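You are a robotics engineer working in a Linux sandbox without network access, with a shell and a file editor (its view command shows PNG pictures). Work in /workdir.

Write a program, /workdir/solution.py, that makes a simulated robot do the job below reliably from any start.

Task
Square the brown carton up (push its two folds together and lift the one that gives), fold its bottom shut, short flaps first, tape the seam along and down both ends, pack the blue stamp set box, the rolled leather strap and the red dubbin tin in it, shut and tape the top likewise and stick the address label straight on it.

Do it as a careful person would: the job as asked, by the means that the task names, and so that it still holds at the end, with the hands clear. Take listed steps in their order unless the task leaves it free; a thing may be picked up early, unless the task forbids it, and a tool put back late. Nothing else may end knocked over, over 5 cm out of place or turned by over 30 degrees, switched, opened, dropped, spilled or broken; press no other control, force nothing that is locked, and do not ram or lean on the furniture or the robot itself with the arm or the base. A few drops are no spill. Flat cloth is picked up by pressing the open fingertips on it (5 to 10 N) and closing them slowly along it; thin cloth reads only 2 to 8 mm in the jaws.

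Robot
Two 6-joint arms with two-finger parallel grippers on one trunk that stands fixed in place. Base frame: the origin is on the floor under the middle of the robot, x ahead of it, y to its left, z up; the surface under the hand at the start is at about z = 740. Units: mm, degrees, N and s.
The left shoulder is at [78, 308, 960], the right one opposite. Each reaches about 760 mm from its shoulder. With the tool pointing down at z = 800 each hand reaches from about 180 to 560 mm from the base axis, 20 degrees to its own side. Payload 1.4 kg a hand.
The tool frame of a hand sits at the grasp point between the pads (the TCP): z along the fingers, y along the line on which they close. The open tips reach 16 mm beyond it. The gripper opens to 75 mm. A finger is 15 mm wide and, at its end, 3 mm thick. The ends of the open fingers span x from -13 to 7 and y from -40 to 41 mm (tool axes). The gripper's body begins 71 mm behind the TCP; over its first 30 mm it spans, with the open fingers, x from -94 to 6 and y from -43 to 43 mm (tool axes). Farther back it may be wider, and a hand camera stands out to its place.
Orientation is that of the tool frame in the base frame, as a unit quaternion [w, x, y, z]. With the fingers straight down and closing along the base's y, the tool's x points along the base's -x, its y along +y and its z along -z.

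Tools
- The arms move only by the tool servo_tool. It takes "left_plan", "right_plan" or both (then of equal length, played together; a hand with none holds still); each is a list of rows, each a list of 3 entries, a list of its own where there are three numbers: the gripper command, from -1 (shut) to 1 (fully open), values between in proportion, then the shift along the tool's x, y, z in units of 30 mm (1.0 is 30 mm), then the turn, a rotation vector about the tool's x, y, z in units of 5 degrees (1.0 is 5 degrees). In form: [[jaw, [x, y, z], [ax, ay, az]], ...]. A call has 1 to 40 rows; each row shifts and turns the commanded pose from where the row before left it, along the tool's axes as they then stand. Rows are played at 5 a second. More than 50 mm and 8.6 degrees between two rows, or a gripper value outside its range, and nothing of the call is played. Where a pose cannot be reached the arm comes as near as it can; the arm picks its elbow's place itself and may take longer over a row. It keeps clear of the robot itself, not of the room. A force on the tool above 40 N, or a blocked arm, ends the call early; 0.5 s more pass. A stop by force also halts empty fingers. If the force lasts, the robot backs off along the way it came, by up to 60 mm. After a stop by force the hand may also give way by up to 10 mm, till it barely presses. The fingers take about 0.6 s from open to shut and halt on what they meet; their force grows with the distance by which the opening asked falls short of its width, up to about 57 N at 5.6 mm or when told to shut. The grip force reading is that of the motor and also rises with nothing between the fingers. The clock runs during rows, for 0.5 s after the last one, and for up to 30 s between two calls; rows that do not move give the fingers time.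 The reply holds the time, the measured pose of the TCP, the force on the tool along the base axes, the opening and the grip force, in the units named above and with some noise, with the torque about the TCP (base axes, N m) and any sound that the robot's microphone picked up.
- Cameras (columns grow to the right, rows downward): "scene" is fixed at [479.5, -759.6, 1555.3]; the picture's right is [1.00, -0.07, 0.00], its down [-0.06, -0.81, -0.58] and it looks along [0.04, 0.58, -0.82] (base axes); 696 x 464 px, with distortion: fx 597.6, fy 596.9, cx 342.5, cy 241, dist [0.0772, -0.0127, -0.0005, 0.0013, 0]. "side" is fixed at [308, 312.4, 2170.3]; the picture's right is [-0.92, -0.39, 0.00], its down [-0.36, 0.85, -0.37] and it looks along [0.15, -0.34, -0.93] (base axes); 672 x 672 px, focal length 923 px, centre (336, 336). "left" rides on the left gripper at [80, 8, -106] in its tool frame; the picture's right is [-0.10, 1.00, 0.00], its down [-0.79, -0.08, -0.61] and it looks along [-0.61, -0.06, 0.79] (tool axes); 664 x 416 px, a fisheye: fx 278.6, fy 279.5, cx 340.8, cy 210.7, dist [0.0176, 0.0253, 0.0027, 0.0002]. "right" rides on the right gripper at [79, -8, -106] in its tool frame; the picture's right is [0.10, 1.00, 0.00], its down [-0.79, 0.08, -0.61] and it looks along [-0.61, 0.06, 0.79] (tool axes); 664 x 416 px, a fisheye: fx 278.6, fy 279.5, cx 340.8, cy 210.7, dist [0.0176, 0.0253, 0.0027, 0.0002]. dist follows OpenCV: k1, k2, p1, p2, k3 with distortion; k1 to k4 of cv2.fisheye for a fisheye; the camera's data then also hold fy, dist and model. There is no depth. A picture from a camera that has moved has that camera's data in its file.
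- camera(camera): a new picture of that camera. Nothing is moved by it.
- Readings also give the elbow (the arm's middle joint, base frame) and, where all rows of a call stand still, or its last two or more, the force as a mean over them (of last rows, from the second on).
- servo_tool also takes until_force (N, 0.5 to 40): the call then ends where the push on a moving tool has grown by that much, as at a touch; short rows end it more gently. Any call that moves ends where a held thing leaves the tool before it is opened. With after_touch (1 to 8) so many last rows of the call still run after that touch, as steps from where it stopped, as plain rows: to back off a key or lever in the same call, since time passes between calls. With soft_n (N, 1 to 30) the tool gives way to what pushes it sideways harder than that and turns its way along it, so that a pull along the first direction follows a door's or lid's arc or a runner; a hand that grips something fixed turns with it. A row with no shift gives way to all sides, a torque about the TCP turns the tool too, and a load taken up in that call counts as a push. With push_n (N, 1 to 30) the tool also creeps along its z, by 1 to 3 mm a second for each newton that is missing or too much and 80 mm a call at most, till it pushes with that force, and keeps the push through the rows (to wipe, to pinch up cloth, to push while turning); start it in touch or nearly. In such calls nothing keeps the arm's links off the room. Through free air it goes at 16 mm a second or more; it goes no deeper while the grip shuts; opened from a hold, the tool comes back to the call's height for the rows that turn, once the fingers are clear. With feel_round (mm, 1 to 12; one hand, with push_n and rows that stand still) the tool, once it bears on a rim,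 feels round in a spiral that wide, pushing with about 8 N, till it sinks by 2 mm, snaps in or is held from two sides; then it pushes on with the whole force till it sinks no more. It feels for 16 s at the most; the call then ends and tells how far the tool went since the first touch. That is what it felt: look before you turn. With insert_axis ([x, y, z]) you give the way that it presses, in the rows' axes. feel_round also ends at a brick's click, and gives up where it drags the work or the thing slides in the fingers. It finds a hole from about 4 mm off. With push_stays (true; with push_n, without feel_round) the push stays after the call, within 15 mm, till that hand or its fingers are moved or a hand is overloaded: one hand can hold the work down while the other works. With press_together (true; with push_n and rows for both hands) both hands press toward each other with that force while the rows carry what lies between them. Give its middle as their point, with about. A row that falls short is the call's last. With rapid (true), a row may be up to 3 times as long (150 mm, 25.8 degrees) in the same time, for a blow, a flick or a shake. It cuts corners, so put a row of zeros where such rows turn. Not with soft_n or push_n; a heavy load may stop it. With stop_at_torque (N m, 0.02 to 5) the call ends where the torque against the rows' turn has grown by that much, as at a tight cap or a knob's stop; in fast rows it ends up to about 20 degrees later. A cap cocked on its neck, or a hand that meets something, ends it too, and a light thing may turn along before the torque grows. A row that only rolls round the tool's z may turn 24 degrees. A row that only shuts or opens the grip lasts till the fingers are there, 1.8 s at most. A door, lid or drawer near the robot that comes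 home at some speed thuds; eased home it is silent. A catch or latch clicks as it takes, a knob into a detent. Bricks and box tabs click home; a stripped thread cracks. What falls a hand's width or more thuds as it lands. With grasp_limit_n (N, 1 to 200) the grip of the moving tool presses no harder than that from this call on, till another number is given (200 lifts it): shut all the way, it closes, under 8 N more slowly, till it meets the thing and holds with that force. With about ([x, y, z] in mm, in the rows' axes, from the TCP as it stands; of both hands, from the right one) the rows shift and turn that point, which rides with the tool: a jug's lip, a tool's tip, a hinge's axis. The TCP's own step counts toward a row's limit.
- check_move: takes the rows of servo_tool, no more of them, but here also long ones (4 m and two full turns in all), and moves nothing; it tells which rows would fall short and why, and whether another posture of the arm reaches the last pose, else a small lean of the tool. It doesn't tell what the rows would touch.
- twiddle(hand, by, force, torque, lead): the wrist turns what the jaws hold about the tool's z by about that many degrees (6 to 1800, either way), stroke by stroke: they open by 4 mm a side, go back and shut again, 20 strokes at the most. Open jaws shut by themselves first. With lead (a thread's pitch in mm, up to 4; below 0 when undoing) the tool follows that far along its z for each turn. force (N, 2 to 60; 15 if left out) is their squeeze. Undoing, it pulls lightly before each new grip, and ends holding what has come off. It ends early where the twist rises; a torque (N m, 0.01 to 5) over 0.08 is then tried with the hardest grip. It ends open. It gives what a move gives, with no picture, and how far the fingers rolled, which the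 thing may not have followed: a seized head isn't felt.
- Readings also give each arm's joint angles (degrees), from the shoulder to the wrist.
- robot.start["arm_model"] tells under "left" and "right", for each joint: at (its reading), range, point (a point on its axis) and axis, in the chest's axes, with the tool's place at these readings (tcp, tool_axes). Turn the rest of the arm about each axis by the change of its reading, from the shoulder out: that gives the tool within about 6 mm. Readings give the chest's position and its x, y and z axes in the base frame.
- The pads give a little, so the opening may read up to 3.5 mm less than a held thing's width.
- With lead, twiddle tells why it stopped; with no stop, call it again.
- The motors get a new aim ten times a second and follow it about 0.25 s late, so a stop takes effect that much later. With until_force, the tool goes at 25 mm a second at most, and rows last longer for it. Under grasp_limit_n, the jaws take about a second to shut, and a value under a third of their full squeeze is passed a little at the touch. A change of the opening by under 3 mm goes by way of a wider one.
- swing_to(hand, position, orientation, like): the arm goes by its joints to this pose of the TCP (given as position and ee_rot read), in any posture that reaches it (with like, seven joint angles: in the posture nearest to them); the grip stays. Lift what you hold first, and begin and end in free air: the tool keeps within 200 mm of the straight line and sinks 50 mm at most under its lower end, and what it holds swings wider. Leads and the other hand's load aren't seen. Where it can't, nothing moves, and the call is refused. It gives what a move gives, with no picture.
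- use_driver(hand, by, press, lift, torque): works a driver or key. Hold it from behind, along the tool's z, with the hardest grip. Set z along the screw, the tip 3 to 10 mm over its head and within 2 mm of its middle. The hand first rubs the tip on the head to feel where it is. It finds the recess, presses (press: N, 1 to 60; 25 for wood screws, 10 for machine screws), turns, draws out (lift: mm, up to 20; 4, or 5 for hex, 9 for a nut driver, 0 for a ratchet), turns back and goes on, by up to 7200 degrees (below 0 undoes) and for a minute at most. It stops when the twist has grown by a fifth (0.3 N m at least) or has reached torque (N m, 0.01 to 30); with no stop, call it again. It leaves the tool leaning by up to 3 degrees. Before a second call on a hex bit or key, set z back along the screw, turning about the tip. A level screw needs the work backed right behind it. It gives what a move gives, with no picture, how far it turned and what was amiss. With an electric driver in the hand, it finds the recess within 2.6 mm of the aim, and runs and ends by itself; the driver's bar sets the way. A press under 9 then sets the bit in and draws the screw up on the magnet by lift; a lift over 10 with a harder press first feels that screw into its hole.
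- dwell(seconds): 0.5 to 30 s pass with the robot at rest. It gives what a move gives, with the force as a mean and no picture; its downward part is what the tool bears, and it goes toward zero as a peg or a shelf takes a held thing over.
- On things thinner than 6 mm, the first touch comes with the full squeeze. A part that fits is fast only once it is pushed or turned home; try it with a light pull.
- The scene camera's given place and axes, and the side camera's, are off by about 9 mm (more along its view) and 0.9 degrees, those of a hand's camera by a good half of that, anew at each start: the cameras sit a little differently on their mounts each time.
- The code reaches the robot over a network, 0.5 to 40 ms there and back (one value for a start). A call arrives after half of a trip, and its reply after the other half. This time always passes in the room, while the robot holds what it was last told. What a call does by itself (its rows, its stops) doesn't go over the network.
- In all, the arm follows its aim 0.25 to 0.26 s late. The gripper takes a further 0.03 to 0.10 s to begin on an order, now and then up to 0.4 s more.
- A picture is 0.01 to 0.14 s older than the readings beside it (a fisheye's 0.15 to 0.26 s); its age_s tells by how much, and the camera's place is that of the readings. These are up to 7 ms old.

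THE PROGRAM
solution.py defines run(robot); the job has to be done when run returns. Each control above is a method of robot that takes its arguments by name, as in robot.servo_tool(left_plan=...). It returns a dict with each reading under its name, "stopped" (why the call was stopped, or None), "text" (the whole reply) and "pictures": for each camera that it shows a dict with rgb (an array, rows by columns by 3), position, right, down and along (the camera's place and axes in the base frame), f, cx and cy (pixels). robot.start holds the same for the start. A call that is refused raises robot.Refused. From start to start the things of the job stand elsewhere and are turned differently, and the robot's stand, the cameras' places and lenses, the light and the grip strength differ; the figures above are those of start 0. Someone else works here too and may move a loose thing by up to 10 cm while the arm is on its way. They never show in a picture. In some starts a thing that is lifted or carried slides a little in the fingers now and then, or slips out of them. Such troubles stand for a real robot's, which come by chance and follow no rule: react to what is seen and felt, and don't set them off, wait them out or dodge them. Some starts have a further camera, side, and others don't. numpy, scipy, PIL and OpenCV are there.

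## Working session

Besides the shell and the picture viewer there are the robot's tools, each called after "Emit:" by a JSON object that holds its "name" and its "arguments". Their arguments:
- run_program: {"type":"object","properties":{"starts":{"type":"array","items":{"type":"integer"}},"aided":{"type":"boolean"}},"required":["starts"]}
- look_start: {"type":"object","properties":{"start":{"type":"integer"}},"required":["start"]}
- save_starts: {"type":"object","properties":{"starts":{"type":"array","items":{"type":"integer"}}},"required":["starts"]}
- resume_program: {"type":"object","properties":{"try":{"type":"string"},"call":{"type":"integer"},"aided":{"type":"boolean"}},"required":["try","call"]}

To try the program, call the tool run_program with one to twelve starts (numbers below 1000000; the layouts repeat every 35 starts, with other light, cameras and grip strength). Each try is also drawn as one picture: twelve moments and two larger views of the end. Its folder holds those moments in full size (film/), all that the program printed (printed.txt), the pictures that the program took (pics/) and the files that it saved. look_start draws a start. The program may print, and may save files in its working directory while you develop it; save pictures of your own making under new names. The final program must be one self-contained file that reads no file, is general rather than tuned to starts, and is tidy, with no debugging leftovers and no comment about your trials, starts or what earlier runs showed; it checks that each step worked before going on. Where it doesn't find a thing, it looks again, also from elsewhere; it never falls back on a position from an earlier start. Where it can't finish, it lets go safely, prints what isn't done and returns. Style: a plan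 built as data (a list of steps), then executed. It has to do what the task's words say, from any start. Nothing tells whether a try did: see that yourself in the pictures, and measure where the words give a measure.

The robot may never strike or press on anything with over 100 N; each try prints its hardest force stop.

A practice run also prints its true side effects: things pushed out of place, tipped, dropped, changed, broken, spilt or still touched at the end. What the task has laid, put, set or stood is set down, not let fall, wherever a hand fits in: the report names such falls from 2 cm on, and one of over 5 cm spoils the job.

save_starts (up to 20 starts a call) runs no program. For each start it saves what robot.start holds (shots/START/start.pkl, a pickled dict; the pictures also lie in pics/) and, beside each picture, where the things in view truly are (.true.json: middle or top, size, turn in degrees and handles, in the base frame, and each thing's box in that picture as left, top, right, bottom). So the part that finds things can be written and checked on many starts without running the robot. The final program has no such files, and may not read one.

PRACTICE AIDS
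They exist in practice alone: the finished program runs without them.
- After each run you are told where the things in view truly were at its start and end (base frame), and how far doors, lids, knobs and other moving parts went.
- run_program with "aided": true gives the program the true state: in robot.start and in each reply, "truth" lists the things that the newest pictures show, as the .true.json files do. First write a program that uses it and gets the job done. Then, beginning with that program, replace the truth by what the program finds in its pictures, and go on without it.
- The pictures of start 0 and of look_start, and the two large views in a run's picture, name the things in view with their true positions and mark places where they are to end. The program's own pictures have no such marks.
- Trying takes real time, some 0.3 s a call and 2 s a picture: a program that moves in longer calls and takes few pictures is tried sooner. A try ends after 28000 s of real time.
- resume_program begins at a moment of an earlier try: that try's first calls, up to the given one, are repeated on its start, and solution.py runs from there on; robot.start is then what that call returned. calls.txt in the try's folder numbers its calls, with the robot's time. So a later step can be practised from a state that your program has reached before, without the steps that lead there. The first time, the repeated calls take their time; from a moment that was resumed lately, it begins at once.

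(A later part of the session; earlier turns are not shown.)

View /workdir/v/a.png

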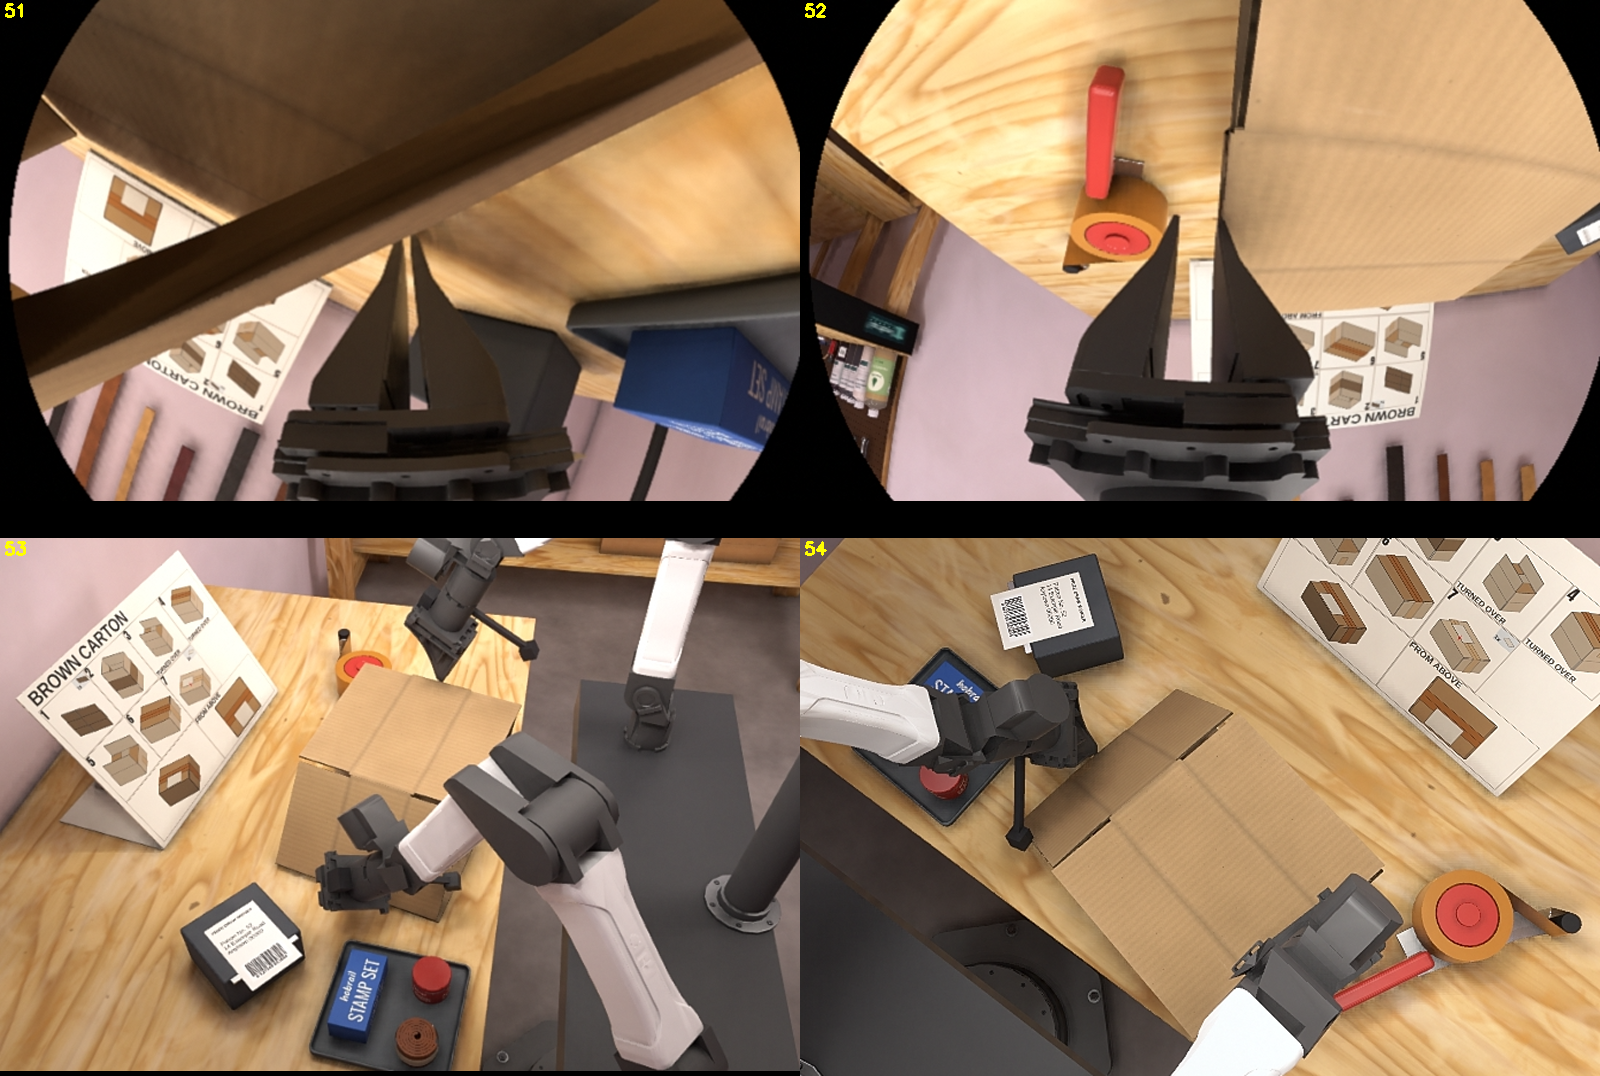

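```bash
cd /workdir && wc -l src/*.py && grep -n "^def \|^class " src/f_job.py
```

```text
     6 src/_e.py
   226 src/a_geo.py
    47 src/b_cam.py
    17 src/build.py
   318 src/c_rig.py
   115 src/d_cal.py
    60 src/dry.py
    35 src/dry_extra.py
   276 src/e_see.py
    10 src/ed.py
   536 src/f_job.py
   434 src/g_job.py
    78 src/h_plan.py
    20 src/lib.py
    15 src/mont.py
    22 src/o1.py
    17 src/o2.py
    12 src/o3.py
    16 src/o4.py
    15 src/o5.py
     8 src/o6.py
    22 src/opt.py
    20 src/show.py
    11 src/t1.py
    12 src/t2.py
    28 src/t3.py
    10 src/t4.py
     7 src/t5.py
    23 src/t6.py
    12 src/t7.py
    26 src/t_cal.py
    30 src/t_col.py
    15 src/t_col2.py
     6 src/t_gun.py
     9 src/t_hand.py
    17 src/t_lay.py
    24 src/t_orth.py
    24 src/t_see.py
     8 src/tp.py
     7 src/tr.py
    20 src/x_gun.py
    11 src/x_gun2.py
     5 src/x_hand.py
    19 src/x_lab.py
    23 src/x_lab2.py
     4 src/x_look.py
    22 src/x_self.py
    16 src/x_slip.py
    15 src/x_sq.py
    12 src/x_sync.py
    15 src/x_tape.py
     5 src/x_top.py
    89 src/z_dev.py
  2850 total
22:def guises_of(name):
26:class Job:
151:def survey(job):
167:def clear_spot(job):
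177:def upper_fold(angle):
189:def square_up(job):
197:def opening_paths(job, name, height):
227:def push_folds(job, name, height, force):
260:def lean_over(job, arc):
272:def put_carton(job, shape, destination, within=30):
283:def carrying_paths(job, shape, destination):
305:def carry_carton(job, shape, destination):
335:def handle_grasps():
342:def ways_to_gun(T, grasps):
348:def take_gun(job, grasps):
369:def hold_gun(job, grasp):
374:def seat_of_gun(view, tool):
397:def check_gun(job):
402:def lay_gun(job, T):
414:def toppled(T):
419:def has_room(job, T):
425:def gun_rests(job):
433:def topple_gun(job):
445:def drag_gun(job):
468:def move_gun(job, target):
485:def bring_gun(job, target):
500:def shove_carton(job, distance):
516:def make_room(job):
533:def return_gun(job):
```

```bash
cd /workdir && sed -n 1,335p src/f_job.py
```

```text
from e_see import *
# ---------------------------------------------------------------------------------------------- looking about

# Stops of the left and right hand: x, y, z, yaw, pitch, roll.
SURVEY = [((330, 200, 960, 0, 0, 0), (330, -330, 960, 0, 0, 0)), ((380, 200, 900, 0, 0, 45), (400, -300, 900, 0, 0, -45)),
          ((380, 220, 900, 0, 0, -50), (400, -300, 900, 0, 0, 60)), ((420, 280, 920, 25, 25, 0), (420, -130, 930, 35, 10, 0)),
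          ((470, 220, 930, 0, 25, 0), (470, -230, 1000, 60, 35, 0)), ((480, 150, 900, 0, 45, 60), (500, -300, 920, 30, 35, -70)),
          ((400, 80, 930, -30, 10, 0), (480, -420, 920, -10, 25, 0)), ((480, -70, 950, -45, 35, 0), (330, -520, 950, -20, 0, 0)),
          ((450, -30, 920, -90, 30, 0), (380, -500, 920, -75, 30, 0)), ((440, -150, 990, -60, 45, 0), (440, -560, 940, -10, 22, 0)),
          ((480, -80, 960, -60, 40, -50), (400, -480, 880, 0, 0, 90))]
# Where a thing is sought when it is not where it was last seen: the middle and the reach of (x, y, yaw).
HAUNTS = {'flat carton': ((450, -130, 0), (200, 240, 35)), 'tape gun': ((500, -520, 10), (230, 260, 70)),
          'label': ((570, 110, -10), (200, 240, 55)), 'tray': ((400, 120, 0), (200, 240, 30)),
          'stamp set box': ((440, 20, 0), (230, 380, 90)), 'dubbin tin': ((420, 20, 0), (230, 380, 0)),
          'leather strap': ((420, 20, 0), (230, 380, 0))}
WORK = np.array([475.0, -240, 27])  # where both hands reach all round the carton
TURNING = np.array([465.0, -275, 8])
PACKING = np.array([472.0, -274, 28])
SIGHT = turn(Y, 16) @ shift(-80, 0, 106)  # the tool, from a line of sight that passes the fingers


def guises_of(name):
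    return [SHAPES[name], *GUISES.get(name, ())]


class Job:
    """The rig, and what is known about the things on the table."""

    def __init__(self, robot):
        self.rig = Rig(robot)
        self.left, self.right = self.rig.arms
        self.shapes, self.places = dict(SHAPES), {}
        self.guises = {name: [shape] for name, shape in dict(SHAPES, carton=OPENED).items()}  # how each thing may be lying
        self.holding, self.grasp, self.homes = {}, {}, {}

    def note(self, name, place, shape=None):
        self.shapes[name] = shape or self.shapes[name]
        self.places[name] = np.array(place, float)
        self.rig.room[name] = self.shapes[name].blocks(self.places[name])

    def frame(self, name):
        return self.shapes[name].frame(self.places[name])

    def hold(self, arm, name, grasp, body):
        self.holding[arm], self.grasp[arm], arm.held = name, grasp, carry(inv(grasp), body)
        self.guises[name] = guises_of(name)
        self.rig.room.pop(name, None)

    def let_go(self, arm):
        """Notes that what a hand held now lies under it."""
        name, T = self.holding.pop(arm), arm.here @ inv(self.grasp[arm])
        arm.held, arm.weight = NOTHING, NO_FORCE
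        self.note(name, np.r_[origin(T)[:2], yaw_of(T)])

    def behind_carton(self, points, eyes):
        line = points[..., None, :] + unit(eyes - points)[..., None, :] * np.arange(20, 320, 12)[:, None]
        return off_blocks(vec(*np.moveaxis(line, -1, 0), 6), self.rig.room.get('carton', [])).min(-1) < 0

    def rest(self, arm):
        self.rig.travel(arm, shift(290, 400 if arm is self.left else -450, 980) @ aim(0, 10))

    def watch(self, arm, target, distance=260, slant=20, side=0 * Z, away_from=None):
        """Turns a hand's camera on a point: from near where the hand is, from one side, or from well away from a place."""
        yaw, pitch, roll, share = every(np.arange(-120, 121, 15), slant + np.array([0, -12, 12, 24]), (0, -40, 40), (1, 0.85, 1.2))
        eyes = pose(target) @ aim(yaw, pitch, roll) @ shift(z=-distance * share)
        poses = eyes @ SIGHT
        cost = norm(arm.joints(poses) - arm.q) / 12 + np.abs(pitch - slant) / 4 + np.abs(share - 1) * 20
        cost += 30 * self.behind_carton(target, origin(eyes)) + 150 * (eyes[:, :3, 2] @ side)
        if away_from is not None:
            cost -= np.minimum(norm(origin(poses) - away_from), 200) / 8
        self.rig.travel(arm, poses[self.rig.choose(arm, poses[:, None], cost, opening=75)], None if arm.held.size else 75)

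    def match(self, shape, views, guess, reach, tries):
        """Fits a shape in the views that show most of where it may be. Gives how sure the fit is, and the place."""
        def best(points):
            return sorted(views, key=lambda v: -np.multiply(*v.sample(v.open, points[None])).mean())[:6]
        if tries > 400:
            area = patch(*(guess[:2] + np.outer(np.linspace(-1, 1, 5), reach[:2])).T, TABLE + 30)
            guess, reach = shape.fit(best(area), guess, reach, tries), np.minimum(reach, 15)
        corners = shape.outline(guess)[:, 0]
        views = [v for v in best(corners) if isinstance(shape, Carton) or not self.behind_carton(corners.mean(0), origin(v.T))]
        if not views:
            return 0, guess
        place = shape.fit(views, guess, reach)
        edges, colour = shape.evidence(place, views)
        return min(1.5 * edges, colour) if shape.marks else edges, place

    def search(self, name, views, guess, reach, tries=400, least=0.42):
        """Tells whether a thing is within reach of a guessed place, and notes where."""
        best = least
        for shape in self.guises[name]:
            sureness, place = self.match(shape, views, np.array(guess, float), np.array(reach, float), tries)
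            if sureness > best:
                self.note(name, place, shape)
                best = sureness
            if best > 0.8:
                break
        return best > least

    def zones(self, name):
        """Where to seek a thing, the likeliest place first: a guess, a reach and a number of tries for each."""
        before = self.places.get(name)
        if name == 'carton':
            zones = [(before, (25, 25, 10, 12, 6, 6, 6, 6), 400), (before, (120, 120, 35, 12, 3, 3, 3, 3), 3000)]
            if self.shapes[name] is OPENED:
                return zones + [(np.r_[before[:3], 45, np.zeros(4)], (120, 150, 35, 45, 0, 0, 0, 0), 3000)]
            return zones + [(before, (30, 30, 12, 6, 60, 60, 60, 60), 3000)]
        middle, wide = HAUNTS[name]
        spin = 180 if len(self.guises[name]) > 1 else wide[2]
        near = [(before, np.minimum(wide, (20, 20, 8)), 400), (before, (130, 130, spin), 3000)]
        return near * (before is not None) + [(middle, (*wide[:2], spin), 3000)]

    def find(self, name, arms, views=None):
        """Looks for a thing where it was, then wherever it may be, then from elsewhere. Tells how far it has moved."""
        before, zones = self.places.get(name), self.zones(name)
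        for attempt in range(4):
            views = views or [study(v) for v in self.rig.look(*arms)]
            if any(self.search(name, views, *zone) for zone in zones):
                moved = self.places[name] - (self.places[name] if before is None else before)
                return norm(moved[:3] * [1, 1, 2])
            target = zones[-1 if attempt > 1 else 0][0][:2]
            for arm in arms if attempt < 3 else ():
                self.watch(arm, np.r_[target, TABLE + 40], 360, 30, away_from=origin(arm.goal))
            views = None
        raise Failed(f'the {name} is nowhere to be seen')

    def find_again(self, name):
        """Looks for a thing if it has been lost."""
        if name not in self.rig.room:
            x, y, _ = self.places[name]
            arm = self.left if y > 0 else self.right
            self.watch(arm, vec(x, y, TABLE + 40), 300, 10)
            self.find(name, [arm])

    def approach(self, name, arms, go):
        """Lets go() bring the hands up to a thing until the thing proves to be still in its place. Gives what go() gives."""
        for _ in range(4):
            go()
            ready = [arm.goal for arm in arms]
            if self.find(name, arms) < 10 and all(arm.goal is T for arm, T in zip(arms, ready)):
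                return go()
        raise Failed(f'the {name} keeps moving')

    def find_carton(self):
        for arm in self.rig.arms:
            self.watch(arm, origin(self.frame('carton')), 380, 45)
        self.find('carton', self.rig.arms)
        return self.places['carton']


def survey(job):
    rig, views = job.rig, []
    for number, stops in enumerate(SURVEY):
        ways = {arm: np.linspace(*arm.joints(np.array([arm.goal, shift(*stop[:3]) @ aim(*stop[3:])])), 6)[1:]
                for arm, stop in zip(rig.arms, stops)}
        rig.move({arm: arm.true_tool(q, arm.loads(), arm.flaws) for arm, q in ways.items()}, step=45)
        views += rig.look(*rig.arms, fixed=number in (0, 8))
    support = calibrate(rig, views)
    require(np.median(support) > 60, 'the cameras do not agree')
    views = [study(v) for v in views]
    for name in HAUNTS:
        job.find(name, [job.right if HAUNTS[name][0][1] < 0 else job.left], views)


# ----------------------------------------------------------------------------------- squaring and turning over

def clear_spot(job):
    """Where the carton can be opened and leant over without touching anything, as near the work place as can be."""
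    x, y, yaw = job.places['flat carton']
    spots = vec(*every(np.clip(x, 430, 480) + np.array([0, -20]), y - np.arange(40, 171, 10), np.clip(yaw + np.arange(-20, 21, 10), 0, 20)))
    leant = OPENED.outline(np.c_[spots, np.tile([-45, 0, 0, 0, 0], (len(spots), 1))]).reshape(len(spots), -1, 3)
    others = [b for name in HAUNTS if name != 'flat carton' for b in job.rig.room[name]]
    gaps = off_blocks(np.pad(leant, ((0, 0), (0, 0), (0, 1))), others).min(-1)
    return spots[np.argmax(np.minimum(gaps, 35) * 10 - norm((spots - WORK) * [1, 1, 3]))]


def upper_fold(angle):
    """Where the right fold is, from the middle of the wall on the table, when the end walls have risen by the angle."""
    return shift(0, -(LONG - 2) - (2 * WIDE - 4) * cos(angle), 4 + (2 * WIDE - 4) * sin(angle))


# The end walls' angle, the share of the way to the clear spot, the fingertips' gap to the folds and their height over them,
# the right hand's lean away from the carton, and how far its finger reaches down past the fold.
OPENING = np.array([(2, 0, 12, 60, 25, 0), (2, 0, 12, 14, 25, 0), (2, 0, 11, 1, 25, 0), (2, 0, -2, 0, 25, 0), (9, 0, -3, 0, 25, 0),
                    (25, 0, -3, 0, 22, 0), (42, 0, -3, 0, 15, 0), (60, 0, -3, 0, 6, 1), (70, 0, -3, 2, 0, 2), (80, .5, -3, 2, -5, 3),
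                    (90, 1, -3, 2, -10, 4), (93, 1, -2, 2, -25, 9), *((angle, 1, 0, 3, -38, 17) for angle in (95, 108, 122, 136))])


def square_up(job):
    for height, force in ((0, 22), (1.5, 23), (-1.5, 23), (3, 23), (0, 27)):
        if 'carton' in job.places and job.find_carton()[3] < 13:
            return
        push_folds(job, 'carton' if 'carton' in job.places else 'flat carton', height, force)
    raise Failed('the carton does not stay square')


def opening_paths(job, name, height):
    """Each hand's way and opening. A flat fold gives only if it is pushed right between its layers, so one fingertip
    pushes while the other slides on the table and sets the height. As the right fold rises, the finger rolls over it."""
    rig, (angle, share, gap, lift, lean, depth) = job.rig, OPENING.T
    start = job.places[name][:3].copy()
    if name == 'carton':
        start[:2], ajar = origin(OPENED.parts(job.places[name])[NEAR])[:2], 90 - job.places[name][3]
        if ajar > 4.5:
            angle, lean, depth = np.maximum(angle, ajar), np.minimum(lean, 6), np.maximum(depth, 12)
    x, y, yaw = (start + np.outer(share, clear_spot(job) - start)).T
    more, pitch, twist = (a[:, None] for a in every((0, -6, 7, -11), (12, 22, 32, 42, 50), (0, 15, 30, -15, -30)))
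    cost = (np.abs(more) * 1.5 + pitch / 3 + np.maximum(twist / 4, -twist))[:, 0]
    feeder = [(T, halves + 12) for T, halves in rig.room['label']]
    flap = [block(spot(x, y, TABLE, yaw) @ upper_fold(angle), (-145, -5, -10), (-60, 245, 12))]
    risen = np.clip((OPENING[:, 0] - 42) / 48, 0, 1)  # once the right hand is up over the tape gun, it straightens
    hands = {job.left: (-1, shift(0, LONG - 2 + gap, 4 + lift + 6 * (OPENING[:, 0] > 65)), 37, 0, 4, 0, feeder),
             job.right: (1, shift(0, -gap, height + lift) @ upper_fold(angle), lean, depth, 10 + height, risen, flap)}
    ways, openings = {}, {}
    for arm, (side, fold, lean, depth, level, straight, frail) in hands.items():
        axes = (turn(X, side * (lean + more * (1 - straight))) @ shift(0, -0.3 * depth, -depth)
                @ aim(-side * twist * (1 - straight), pitch + (20 - pitch) * straight))
        ahead, higher, slope = side * axes[:, :1, 1, 0], axes[:, :1, 2, 0], np.abs(axes[:, :1, 2, 1])
        corner = np.clip(ahead * 100, -7.5, 7.5)  # of the fingertip's edge, the point that meets the fold first
        spans = np.clip((level - higher * corner - 7.5 * np.abs(higher)) / (slope + 1e-9), 6, 40 if np.min(depth) == 0 else 6)
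        paths = spot(x, y, TABLE, yaw) @ fold @ axes @ shift(-corner, -side * spans / 2) @ BY_TIP
        best = rig.choose(arm, paths, cost, opening=spans[0, 0] - 6, touching=4, graze=8, ignore=[name], also=frail, other=NOTHING)
        ways[arm], openings[arm] = paths[best], spans[best, 0] - 6
    return ways, openings


def push_folds(job, name, height, force):
    """Pushes the folds together, and lifts the right one if it gives."""
    rig, left, right = job.rig, job.left, job.right

    def come():
        ways, openings = opening_paths(job, name, height)
        for arm in rig.arms:
            rig.travel(arm, ways[arm][0], openings[arm])
        return ways

    def go(part, push, left_down, right_down, step):
        """Tells by how much the hands are too far apart: they are held back unless the fold gives."""
        pushes = {left: -0.7 * push * along - left_down * Z, right: push * along - right_down * Z}
        rig.move({arm: path[part] for arm, path in ways.items()}, pushes, step=step)
        return (change(left.goal, left.here) - change(right.goal, right.here))[:3] @ along
    ways = job.approach(name, rig.arms, come)
    along = job.frame(name)[:3, 1]
    if name == 'flat carton':
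        del rig.room[name]
        job.note('carton', np.r_[apply(job.frame(name), -WIDE * Y)[:2], job.places[name][2], 88, np.zeros(4)], OPENED)
    rig.move({arm: path[1] for arm, path in ways.items()}, step=25, settle=1)
    rig.move({arm: path[2] for arm, path in ways.items()}, step=6, settle=1)
    apart = [go(*part) for part in ((3, 5, 4, 4, 3), (3, force, 9, 1, 4), (4, force, 9, 0, 4), (4, 7, 6, 0, 4), (slice(5, 7), 7, 6, 0, 8))]
    if min(apart) < -25 or apart[-1] > apart[1] + 12:
        go(slice(5, 2, -1), 2, 4, 0, 8)
        go(slice(2, None, -1), 0, 0, 0, 15)
        return
    go(7, 4, 4, 0, 8)
    go(slice(8, 13), 3, 0, 2, 10)
    job.note('carton', np.r_[clear_spot(job), np.zeros(5)])
    lean_over(job, ways[right][12:])


def lean_over(job, arc):
    """Bearing on the upper fold, bends the end walls well past upright, so that they spring back to square."""
    rig, left, right = job.rig, job.left, job.right
    along = job.frame('carton')[:3, 1]
    rig.move({}, {right: 2.5 * along - 7 * Z})
    rig.move({left: [pose(30 * along + 25 * Z) @ left.goal, pose(170 * along + 100 * Z) @ left.goal]}, {left: 0 * Z}, step=30)
    rig.move({right: arc[1:]}, step=10)
    rig.wait(5)
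    rig.move({right: arc[-2::-1]}, {right: -1 * Z}, step=14)
    rig.move({right: pose(25 * Z - 45 * along) @ arc[0]}, {right: 0 * Z})


def put_carton(job, shape, destination, within=30):
    """Sees to it that the carton lies this way up at about this place."""
    place = job.find_carton()
    if job.shapes['carton'] is not shape or norm((place[:3] - destination) * [1, 1, 3]) > within:
        carry_carton(job, shape, destination)
        place = job.find_carton()
    require(job.shapes['carton'] is shape, 'the carton has not turned over')
    job.guises['carton'] = [shape]
    require(norm((place[:3] - destination) * [1, 1, 3]) <= within, 'the carton is not in its place')


def carrying_paths(job, shape, destination):
    """The ways of both hands, and of the middles of the end walls that they squeeze."""
    rig, left, right = job.rig, job.left, job.right
    carton, place = job.shapes['carton'], job.places['carton']
    angle, lift, out, back, gap = np.array([
        (0, 0, 0, 0, 25), (0, 0, 0, 0, 10), (0, 0, 0, 0, 0), (0, 16, 0, 0, 0), (0, 18, .5, 0, 0), (0, 18, 1, 0, 0),
        *((angle, 18, 1, 0, 0) for angle in range(15, 91, 15)), (90, 18, 1, .5, 0), (90, 16, 1, 1, 0), (90, 1, 1, 1, 0),
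        (90, 1, 1, 1, 3), (90, 1, 1, 1, 25)]).T
    angle, midway = (0 * angle, (place[:3] + destination) / 2) if shape is carton else (angle, TURNING)
    points = apply(inv(carton.frame(place)), carton.outline(place).reshape(-1, 3))
    x, y, yaw = (place[:3] + np.outer(out, midway - place[:3]) + np.outer(back, destination - midway)).T
    frames = spot(x, y, TABLE + lift - apply(turn(Y, angle), points)[..., 2].min(-1), yaw) @ turn(Y, angle)
    walls = frames @ inv(carton.frame(place)) @ carton.parts(place)[[1, 3], None] @ shift(2 + gap)
    spin, tilt = every(np.arange(0, 360, 10), (15, 25, 35, 42))
    around, lean = (a[:, None] for a in every(np.arange(-10, 81, 10), (32, 29, 26)))
    pivots = turn(Y, -around) @ turn(X, lean - 0.5 * (yaw - TURNING[2])) @ aim() @ shift(2, -40, -15)
    ways = {left: walls[0] @ (turn(X, spin) @ aim(180, 90 - tilt) @ BY_TIP)[:, None], right: pose(origin(walls[1])) @ turn(Z, yaw) @ pivots}
    costs, swept = {left: tilt / 4, right: -2 * lean[:, 0]}, [block(frames, points.min(0), points.max(0))]
    context = dict(opening=75, touching=14, ignore=['carton'], also=swept, other=NOTHING)
    return {arm: T[rig.choose(arm, T, costs[arm], **context)] for arm, T in ways.items()}, origin(walls)


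def carry_carton(job, shape, destination):
    """Lifts the carton by its end walls and sets it down, if need be a quarter turn on, with its near side up.

    The left hand's two fingertips turn it; one of the right hand's is the pivot.
    """
    rig, left, right = job.rig, job.left, job.right

    def come():
        paths, walls = carrying_paths(job, shape, destination)
        for arm, path in paths.items():
            rig.travel(arm, path[0], 75)
        return paths, walls
    paths, walls = job.approach('carton', rig.arms, come)
    carton, place = job.shapes['carton'], job.places['carton']
    job.guises['carton'] = list({carton, shape})
    for first, last, force, step in ((1, 2, 0, 12), (2, 3, 0, 4), (2, 3, 12, 4), (3, 12, 12, 10), (12, 15, 12, 9), (15, 16, 0, 1), (16, 17, 0, 12)):
        inward = force * unit(walls[1, last - 1] - walls[0, last - 1])
        rig.move({arm: path[first:last] for arm, path in paths.items()}, {left: inward, right: -inward}, step=step, settle=first == 1)
    job.note('carton', np.r_[destination, place[3], place[4:] * (shape is carton)], shape)


# ------------------------------------------------------------------------------------------------ the tape gun

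ROLLER = np.array([142.0, -51, 0])
GUN_BALLS = np.array([(x, -16, 0, 17) for x in range(-140, -30, 25)] + [(*p, 30) for p in circle(26, 0, 37, 11, 6)]
                     + [(105, -30, -10, 18), (140, -48, 14, 14), (140, -48, -14, 14)], float)
TAPING_GRASPS = shift(-42, -16.5, 0) @ aim(0, np.array([15]), 180)
GUN_STAND = spot(385, -605, 769, 42) @ shift(42, 16.5)


def handle_grasps():
```

```bash
cd /workdir && cat src/c_rig.py
```

```text
from b_cam import *
# ----------------------------------------------------------------------------------------------------- motion

STIFFNESS = np.radians([300, 350, 280, 12, 12, 12])  # N m a degree
FRICTION = np.array([0.05, 0.27, 0.15, 0.68, 0.58, 1.0])  # degrees by which a moving joint trails
NOTHING = np.zeros((0, 4))
NO_FORCE = (np.zeros(3), FINGERTIP)
# An arm's flaws: nudge of its camera's mount (6), nudge of its base (6), joint offsets (6), degrees of give a N m (4).
USUAL_FLAWS = np.r_[np.zeros(18), 0.05, 0.0, 0.36, 0.75]
FLAW_SPREAD = np.r_[[5] * 3, [.5] * 3, [4] * 3, [.6] * 3, [1.0] * 3, [2.5] * 3, .1, .1, .3, .3]


class Arm:
    """One arm: where it is read, where it truly is, and what it was last told."""

    def __init__(self, name, reply):
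        self.name = name
        self.chain = Chain(reply['arm_model'][name], pose(reply['chest position'], np.array(reply['chest axes']).T))
        self.flaws = USUAL_FLAWS
        self.opening, self.held, self.weight, self.adrift = 75.0, NOTHING, NO_FORCE, False
        self.read(reply)
        self.restart()

    def read(self, reply):
        w, x, y, z = reply[self.name + '_ee_rot']
        self.reading = pose(reply[self.name + '_position'], Rotation.from_quat([x, y, z, w]).as_matrix())
        self.q = self.chain.joints(self.reading)
        self.width, self.angles = reply[self.name + '_width'], list(reply[self.name + '_joint angles'])

    def restart(self):
        """Goes on from the reading, as the robot does after a stop."""
        self.command, self.push = self.reading, NO_FORCE
        self.trim, self.drag = np.zeros(6), np.zeros(6)
        self.goal = self.here

    def loads(self, push=None):
        force, point = push or self.push
        return [self.weight, (-force, point)]

    def stance(self, flaws):
        return nudge(pose(self.chain.base), flaws[6:12]) @ pose(-self.chain.base)

    def unread(self, q, loads, flaws):
        """The part of the joint angles that the motors do not read."""
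        return flaws[12:18] + sum(self.chain.torques(q, loads)) * np.r_[0, flaws[18:], 0]

    def true_tool(self, q, loads, flaws):
        return self.stance(flaws) @ self.chain.tool(q + self.unread(q, loads, flaws))

    def true_camera(self, view, flaws):
        mount = inv(self.chain.tool(view.posture[0])) @ view.given
        return self.true_tool(*view.posture, flaws) @ mount @ nudge(np.eye(4), flaws[:6])

    @property
    def here(self):
        return self.true_tool(self.q, self.loads(), self.flaws)

    @property
    def astray(self):
        """How far the point that pushes is from where it was sent."""
        return apply(self.here, self.push[1]) - apply(self.goal, self.push[1])

    @property
    def above(self):
        return self.astray[2]

    def joints(self, T, push=None):
        """The joint readings at which the tool is truly at T."""
        true = self.chain.joints(inv(self.stance(self.flaws)) @ T)
        return true - self.unread(true - self.flaws[12:18], self.loads(push), self.flaws)

    def balls(self, q=None, opening=None):
        q = self.q if q is None else q
        true = q + self.unread(q, self.loads(), self.flaws)
        balls = self.chain.balls(true, self.width if opening is None else opening, self.held)
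        balls[..., :3] = apply(self.stance(self.flaws), balls[..., :3])
        return balls

    def orders(self, path, push, opening):
        """The openings and poses to command so that the tool follows true poses, ahead of the joints' friction and give."""
        q = self.joints(np.array([self.goal, *path]), push)
        share = np.minimum(np.arange(len(q)) / min(len(path), 5), 1)[:, None]
        old, new = (self.chain.torques(q, self.loads(p))[1] for p in (self.push, push))
        give = (old * (1 - share) + new * share) / STIFFNESS
        openings, orders = np.linspace(self.opening, opening, len(q)), []
        for k in range(1, len(q)):
            self.drag = np.clip(self.drag + (q[k] - q[k - 1]) / 0.5, -1, 1)
            self.trim = self.trim * np.exp(-norm(q[k] - q[k - 1]) / 30)
            angles = np.clip(q[k] - give[k] + self.drag * FRICTION + self.trim, *(self.chain.limits + [[.7], [-.7]]))
            orders.append((openings[k], self.chain.tool(angles)))
        self.goal, self.push, self.opening = path[-1], push, opening
        return orders

    def rows(self, orders):
        """The rows that give these orders, each with the order that it leads up to."""
        rows = []
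        for opening, target in orders:
            way = change(self.command, target)
            parts = int(max(norm(way[:3]) / 49, norm(way[3:]) / 8.5)) + 1
            for T in nudge(self.command, np.outer(np.arange(1, parts + 1) / parts, way)):
                step, self.command = change(np.eye(4), inv(self.command) @ T), T
                rows.append(([opening / 37.5 - 1, list(step[:3] / 30), list(step[3:] / 5)], (opening, T)))
        return rows


class Rig:
    """Both arms and the cameras. Poses are true ones, and travel keeps clear of the blocks in room."""

    def __init__(self, robot):
        self.robot = robot
        self.left, self.right = self.arms = [Arm(name, robot.start) for name in ('left', 'right')]
        self.fixed = {name: np.zeros(6) for name in ('scene', 'side') if name in robot.start['pictures']}
        self.room = dict(FURNITURE)
        self.heard = ''
        self.random = np.random.default_rng(0)

    def other(self, arm):
        return self.right if arm is self.left else self.left

    def take(self, reply):
        for arm in self.arms:
            arm.read(reply)
        self.heard += f" {reply.get('heard') or ''}"
        return reply

    def wait(self, seconds):
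        self.take(self.robot.dwell(seconds=seconds))

    def play(self, paths, pushes=None, openings=None, **options):
        """Leads arms along their paths together, a pose a row. A push is a force, or a force and a point of the tool."""
        pushes = {arm: (pushes or {}).get(arm, arm.push) for arm in paths}
        pushes = {arm: p if isinstance(p, tuple) else (p, FINGERTIP) for arm, p in pushes.items()}
        for arm, path in paths.items():
            require(arm.chain.slack(arm.joints(np.array(path))).min() > -1.5, f'the {arm.name} hand cannot reach')
        self.send({arm: arm.orders(path, pushes[arm], (openings or {}).get(arm, arm.opening)) for arm, path in paths.items()}, options)

    def send(self, orders, options):
        """Gives the arms their orders. If they stop only because a flap has slid off the fingers, they go on."""
        plans = {arm: arm.rows(each) for arm, each in orders.items()}
        count = max(map(len, plans.values()))
        for arm, rows in plans.items():
            rows += arm.rows(orders[arm][-1:]) * (count - len(rows))
        for first in range(0, count, 40):
            part = {arm.name + '_plan': [row for row, _ in rows[first:first + 40]] for arm, rows in plans.items()}
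            reply = self.take(self.robot.servo_tool(**part, **options))
            trouble = reply['stopped'] or next((key for key in reply if 'out of reach' in key), None)
            for arm in self.arms:
                arm.adrift |= bool(trouble)
            slid = re.search(r'row (\d+) \((\w+) hand\): the held thing left', trouble or '')
            if slid and not getattr(self, slid[2]).held.size:
                rest = {arm: [order for _, order in plans[arm][first + int(slid[1]) - 1:]] if arm in plans else [(arm.opening, arm.command)]
                        for arm in self.arms}
                for arm in self.arms:
                    arm.command = arm.reading
                return self.send(rest, options)
            if trouble:
                for arm in self.arms if reply['stopped'] else orders:
                    arm.restart()
                raise Failed(f'the move was stopped: {trouble}')

    def anchor(self, arm):
        """Rows are steps from the commanded pose, which is known only roughly after a stop. This sets it anew."""
        orientation = np.roll(Rotation.from_matrix(arm.reading[:3, :3]).as_quat(), 1)
        with suppress(self.robot.Refused):
            reply = self.robot.swing_to(hand=arm.name, position=list(origin(arm.reading)), orientation=list(orientation), like=arm.angles)
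            arm.restart()
            arm.adrift = bool(self.take(reply)['stopped'])

    def move(self, goals, pushes=None, step=12, rows=1, settle=0, **options):
        """Moves arms in straight lines through their poses, by step mm a row."""
        goals = {**{arm: arm.goal for arm in pushes or {}}, **goals}
        goals = {arm: np.reshape(T, (-1, 4, 4)) for arm, T in goals.items()}
        paths = {arm: [arm.goal] for arm in goals}
        legs = max(map(len, goals.values()))
        for leg in range(legs):
            ways = {arm: change(paths[arm][-1], T[min(leg, len(T) - 1)]) for arm, T in goals.items()}
            count = max(max(norm(w[:3]) / step, norm(w[3:]) / min(step / 2, 6.5)) for w in ways.values())
            count = int(np.ceil(max(count, rows, 3 / legs if pushes else 1)))
            for arm, way in ways.items():
                paths[arm] += list(nudge(paths[arm][-1], np.outer(np.arange(1, count + 1) / count, way)))
        self.play({arm: path[1:] for arm, path in paths.items()}, pushes, **options)
        self.settle(goals, settle)

    def settle(self, arms, tries=2):
        """Trims the commands until the hands, in free air, are where they were sent."""
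        for _ in range(tries):
            off = [arm for arm in arms if norm(change(arm.here, arm.goal) * [1, 1, 1, 1.5, 1.5, 1.5]) > 1.8]
            for arm in off:
                error = arm.joints(arm.goal) - arm.q
                arm.trim = arm.trim + error
            if off:
                self.play({arm: [arm.goal] for arm in off})

    def feel_down(self, arm, T, step):
        """Lowers a hand toward a pose in short steps, until something bears it."""
        way, free = change(arm.goal, T), arm.above
        count = int(np.ceil(-way[2] / step))
        for stop in nudge(arm.goal, np.outer(np.arange(1, count + 1) / count, way)):
            self.move({arm: stop})
            if arm.above - free > 4.5:
                self.move({arm: shift(z=arm.above - free - 1) @ stop})
                return

    def jaws(self, openings, force=200):
        for arm, opening in openings.items():
            arm.opening = opening
        self.move({arm: arm.goal for arm in openings}, rows=4 if force == 200 else 7, grasp_limit_n=force)

    def gaps(self, arm, q, opening=None, touching=0, graze=0, ignore=(), also=(), other=None):
        """The arm's gaps to each thing in the room and to the other arm; its first balls may be touching things."""
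        balls = arm.balls(q, opening)
        groups = [group for name, group in self.room.items() if name not in ignore] + [also]
        gaps = [off_blocks(balls[..., touching:, :], group).min(-1) + graze for group in groups]
        other = self.other(arm).balls() if other is None else other
        return vec(*gaps, off_balls(balls, other).min(-1) - 28 if other.size else np.inf)

    def rate(self, arm, paths, **context):
        """How comfortably the arm does each of some paths: under zero, it cannot."""
        q = arm.joints(paths)
        slack = arm.chain.slack(q).min(-1)
        ease = np.minimum(1.5 * (slack - 2), 25)
        fit = slack > 0
        if fit.any():
            ease[fit] = np.minimum(ease[fit], self.gaps(arm, q[fit], **context).min((-2, -1)))
        return np.where(fit, ease, ease - 100)

    def choose(self, arm, paths, cost=0, **context):
        """The number of the path that suits the arm best."""
        ease = self.rate(arm, paths, **context)
        require(ease.max() > -10, f'the {arm.name} hand has no room to work')
        return np.argmax(np.where(ease >= min(ease.max(), 2), ease - cost, -np.inf))

    def route(self, arm, goal, opening):
        """A way by the joints to the goal that keeps clear of everything, found on a random roadmap."""
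        ends = arm.joints(np.array([arm.goal, goal]))
        require(arm.chain.slack(ends[1]) > 0, f'the {arm.name} hand cannot reach')
        weights = np.array([7, 7, 6, 4, 3, 1.5])

        def gaps(q):
            return np.concatenate([self.gaps(arm, q, width) for width in sorted({arm.opening, opening})], -1)

        def free(q):
            wanted = (end_gaps + 0.1 * norm((q[:, None] - ends) * weights)[..., None]).min(1)
            return (gaps(q) > np.minimum(wanted, 20)).all(-1)

        def line(a, b, step):
            return np.linspace(a, b, int(norm((b - a) * weights) / step) + 2)

        def batches():
            """No stops at first, then stops over and behind both ends, then stops farther and farther off the line."""
            yield NOTHING
            up, back = every((10, 60, 120, 200), (0, 60, 120))
            yield np.concatenate([arm.joints(shift(z=up) @ T @ shift(z=-back)) for T in (arm.goal, goal)])
            for spread in (12, 20, 30, 45):
                on_line = ends[0] + self.random.random((5 * spread, 1)) * (ends[1] - ends[0])
                yield on_line + self.random.normal(0, spread, on_line.shape) * [.6, .8, 1, 1.4, 1, 1]
        nodes, shut, end_gaps = ends, [], np.minimum(gaps(ends), 22) - 3
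        for new in batches():
            if new.size:
                nodes = np.r_[nodes, new[(arm.chain.slack(new) > 3) & free(new)]]
            lengths = (norm((nodes[:, None] - nodes) * weights) + 30) ** (1.15 if new.size else 1)
            for _ in range(150):
                for i, j in shut:
                    lengths[i, j] = lengths[j, i] = np.inf
                before = shortest_path(lengths, indices=0, return_predecessors=True)[1]
                if before[1] < 0:
                    break
                stops = [1]
                while stops[0]:
                    stops.insert(0, before[stops[0]])
                legs = list(zip(stops, stops[1:]))
                bad = [(i, j) for i, j in legs if not free(line(nodes[i], nodes[j], 12)).all()]
                if not bad:
                    return np.concatenate([line(nodes[i], nodes[j], 4)[1:] for i, j in legs])
                shut += bad
        raise Failed(f'the {arm.name} hand finds no free way')

    def travel(self, arm, goal, opening=None, step=45, settle=0):
        """Takes a hand through free air to a pose, setting its opening on the way."""
        if arm.adrift:
            self.anchor(arm)
        opening = arm.opening if opening is None else opening
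        way = arm.true_tool(self.route(arm, goal, opening), arm.loads(), arm.flaws)
        path = [arm.goal]
        for T in way[:-1]:
            d = change(path[-1], T)
            if max(norm(d[:3]) / (step - 5), norm(d[3:]) / 6) > 1:
                path.append(T)
        arm.opening = opening
        self.play({arm: path[1:] + [goal]}, {arm: NO_FORCE})
        self.settle([arm], settle)

    def withdraw(self, arm):
        """Takes the load off a hand and draws it back or up, whichever way is freest."""
        arm.goal, arm.trim = arm.here, np.zeros(6)
        ways = unit(np.array([Z, Z - arm.goal[:3, 2], -arm.goal[:3, 2]]))
        paths = pose(ways[:, None] * np.arange(0, 81, 10)[:, None]) @ arm.goal
        q = arm.joints(paths)
        reached = np.minimum.accumulate(arm.chain.slack(q) > min(arm.chain.slack(arm.q) - 0.5, 4), 1)
        best = np.argmax(np.where(reached, np.minimum(self.gaps(arm, q).min(-1), 30), 0).sum(1))
        self.move({arm: paths[best, max(reached[best].sum() - 1, 0)]}, {arm: NO_FORCE})

    def look(self, *arms, fixed=True):
        """Pictures from the cameras of these arms and from the fixed ones."""
        if arms:
            self.wait(0.5)
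        views = []
        for source in [*arms, *(self.fixed if fixed else ())]:
            name = getattr(source, 'name', source)
            view = View(name, self.robot.camera(camera=name)['pictures'][name])
            if source in arms:
                view.posture = source.q, source.loads()
                view.T = source.true_camera(view, source.flaws)
            else:
                view.T = nudge(view.given, self.fixed[name])
            view.arms = np.concatenate([arm.balls() for arm in self.arms])
            views.append(view)
        return views
```

```bash
cd /workdir && grep -n "class Carton" -A 70 src/e_see.py; grep -n "def block" -A 22 src/a_geo.py; grep -n "def balls" -A 22 src/a_geo.py; grep -n "HAND\b\|FINGERTIP =\|BY_TIP =" src/a_geo.py
```

```text
224:class Carton(Shape):
225-    """The opened carton, placed by (x, y, yaw, shear, and how far its far, left, near and right upper flaps are folded).
226-
227-    Its frame lies amid the walls with y along the seam. It stands with one end up, or lies with its axis along x.
228-    Its other end, the lower or farther one, has straight flaps or is shut.
229-    """
230-
231-    def __init__(self, lying, shut):
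232-        self.lying, self.shut, self.marks = lying, shut, ()
233-        self.level = TABLE + (WIDE + 2 if lying else 53 if shut else 137)
234-        self.halves = np.r_[vec(2, [LONG, WIDE] * 2, HINGES), vec(2, [LONG - 1, WIDE - 3] * 4, FLAP / 2)]
235-        rims = [rim(half[1] + 1, half[2], 2)[..., [2, 0, 1]] for half in self.halves]
236-        self.edges = np.concatenate(rims)
237-        self.owners = np.repeat(np.arange(12), [len(r) for r in rims])
238-
239-    def parts(self, x):
240-        shear = x[..., 3:4]
241-        across = vec(cos(shear), -sin(shear), 0)
242-        middles = (WIDE - 2) * across * [[1], [0], [-1], [0]] + (LONG - 2) * Y * [[0], [1], [0], [-1]]
243-        frame = self.frame(x)[..., None, :, :]
244-        if self.lying:
245-            frame = frame @ shift(z=(WIDE - 2) * (cos(shear) - 1)) @ turn(Y, -90)
246-        walls = frame @ pose(middles) @ turn(Z, np.array([0, 90, 180, 270]) + heading(across) * [0, 1, 0, 1]) @ shift(2)
247-        upper = walls @ shift(z=HINGES) @ turn(Y, -x[..., 4:]) @ shift(z=FLAP / 2)
248-        lower = walls @ turn(X, 180) @ shift(z=HINGES) @ turn(Y, -90 * self.shut) @ shift(z=FLAP / 2)
249-        return np.concatenate([walls, upper, lower], -3)
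250-
251-    def blocks(self, x):
252-        return list(zip(self.parts(x), self.halves))
253-
254-    def colour_fit(self, x, view):
255-        """How well the panels cover plain card. Shadows mislead it, so it only guides a wide search."""
256-        T = self.parts(x)
257-        points = vec(0, *every((-0.7, 0, 0.7), (-0.45, 0.45))) * self.halves[:, None] @ np.swapaxes(T[..., :3, :3], -1, -2)
258-        return 80 * np.multiply(*view.sample(view.colours['card'], (points + origin(T)[..., None, :]).reshape(len(x), -1, 3))).mean(-1)
259-
260-    def showing(self, x, view):
261-        """Which points no other panel hides. Straight creases and the edges within a shut end hardly show."""
262-        points, frames = self.outline(x).reshape(-1, 3), inv(self.parts(x))
263-        local, eye = apply(frames, points), apply(frames, origin(view.T))[:, None]
264-        t = local[..., :1] / (local[..., :1] - eye[..., :1] + 1e-9)
265-        through = (np.abs(local + t * (eye - local))[..., 1:] < self.halves[:, None, 1:] + 2).all(-1)
266-        behind = through & (t[..., 0] > 0) & (t[..., 0] < 1) & (np.abs(local[..., 0]) > 3)
267-        level = np.abs(np.diff(self.edges[:, :2, 2]))[:, 0] < 1e-6
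268-        is_wall, outward = self.owners < 4, self.edges[:, 0, 2] > 0
269-        upper = np.where(is_wall, outward, self.owners < 8)
270-        fold = np.where(upper, x[4 + self.owners % 4], 90 * self.shut)
271-        crease = level & (is_wall & (fold < 25) | ~is_wall & ~outward)
272-        within = np.where(upper, min(x[4::2]) > 75, self.shut) & ~is_wall & ((self.owners % 2 == 1) | level & outward)
273-        return ~behind.any(0).reshape(self.edges.shape[:2]) * ~(crease | within)[:, None] * 1.0
274-
275-
276-OPENED, BOTTOM_UP, ON_ITS_SIDE, UPRIGHT = Carton(True, False), Carton(False, False), Carton(True, True), Carton(False, True)
122:def block(T, low, high):
123-    """A cuboid as the pose of its middle and its half sizes."""
124-    low, high = np.array(low, float), np.array(high, float)
125-    return T @ pose((low + high) / 2), (high - low) / 2
126-
127-
128-def off_blocks(balls, blocks):
129-    gap = np.inf
130-    for T, half in blocks:
131-        out = np.abs(apply(inv(T), balls[..., :3])) - half
132-        gap = np.minimum(gap, norm(np.maximum(out, 0)) + np.minimum(out.max(-1), 0))
133-    return gap - balls[..., 3]
134-
135-
136-def off_balls(a, b):
137-    return (norm(a[..., :, None, :3] - b[..., None, :, :3]) - b[..., None, :, 3]).min(-1) - a[..., 3]
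138-
139-
140-# -------------------------------------------------------------------------------------------------- arm model
141-
142-FINGERTIP = np.array([-2.0, 0, 16])
143-BY_TIP = pose(-FINGERTIP)
144-FURNITURE = {'table': [block(np.eye(4), (150, -1000, 500), (1200, 1000, TABLE))],
217:    def balls(self, q, width, held):
218-        """Balls that cover the fingers (first), what they hold, the hand and the arm."""
219-        T, at, axes = self.frames(q)
220-        fingers = FINGER_BALLS[:, :4] + np.outer(FINGER_BALLS[:, 4], [0, width / 2, 0, 0])
221-        t = np.linspace(0, 1, 6)[:, None]
222-        shoulder, elbow, knuckle, wrist = (at[..., k:k + 1, :] for k in range(1, 5))
223-        motor = wrist + 64 * axes[..., 4:5, :]
224-        arm = np.concatenate([shoulder + (elbow - shoulder) * t[3:5], elbow + (knuckle - elbow) * t, wrist, motor], -2)
225-        radii = np.broadcast_to(np.array([36, 36, 44, 36, 32, 30, 32, 40, 42, 38.0])[:, None], arm.shape[:-1] + (1,))
226-        return np.concatenate([carry(T, np.r_[fingers, held, PALM_BALLS]), np.concatenate([arm, radii], -1)], -2)
142:FINGERTIP = np.array([-2.0, 0, 16])
143:BY_TIP = pose(-FINGERTIP)
```

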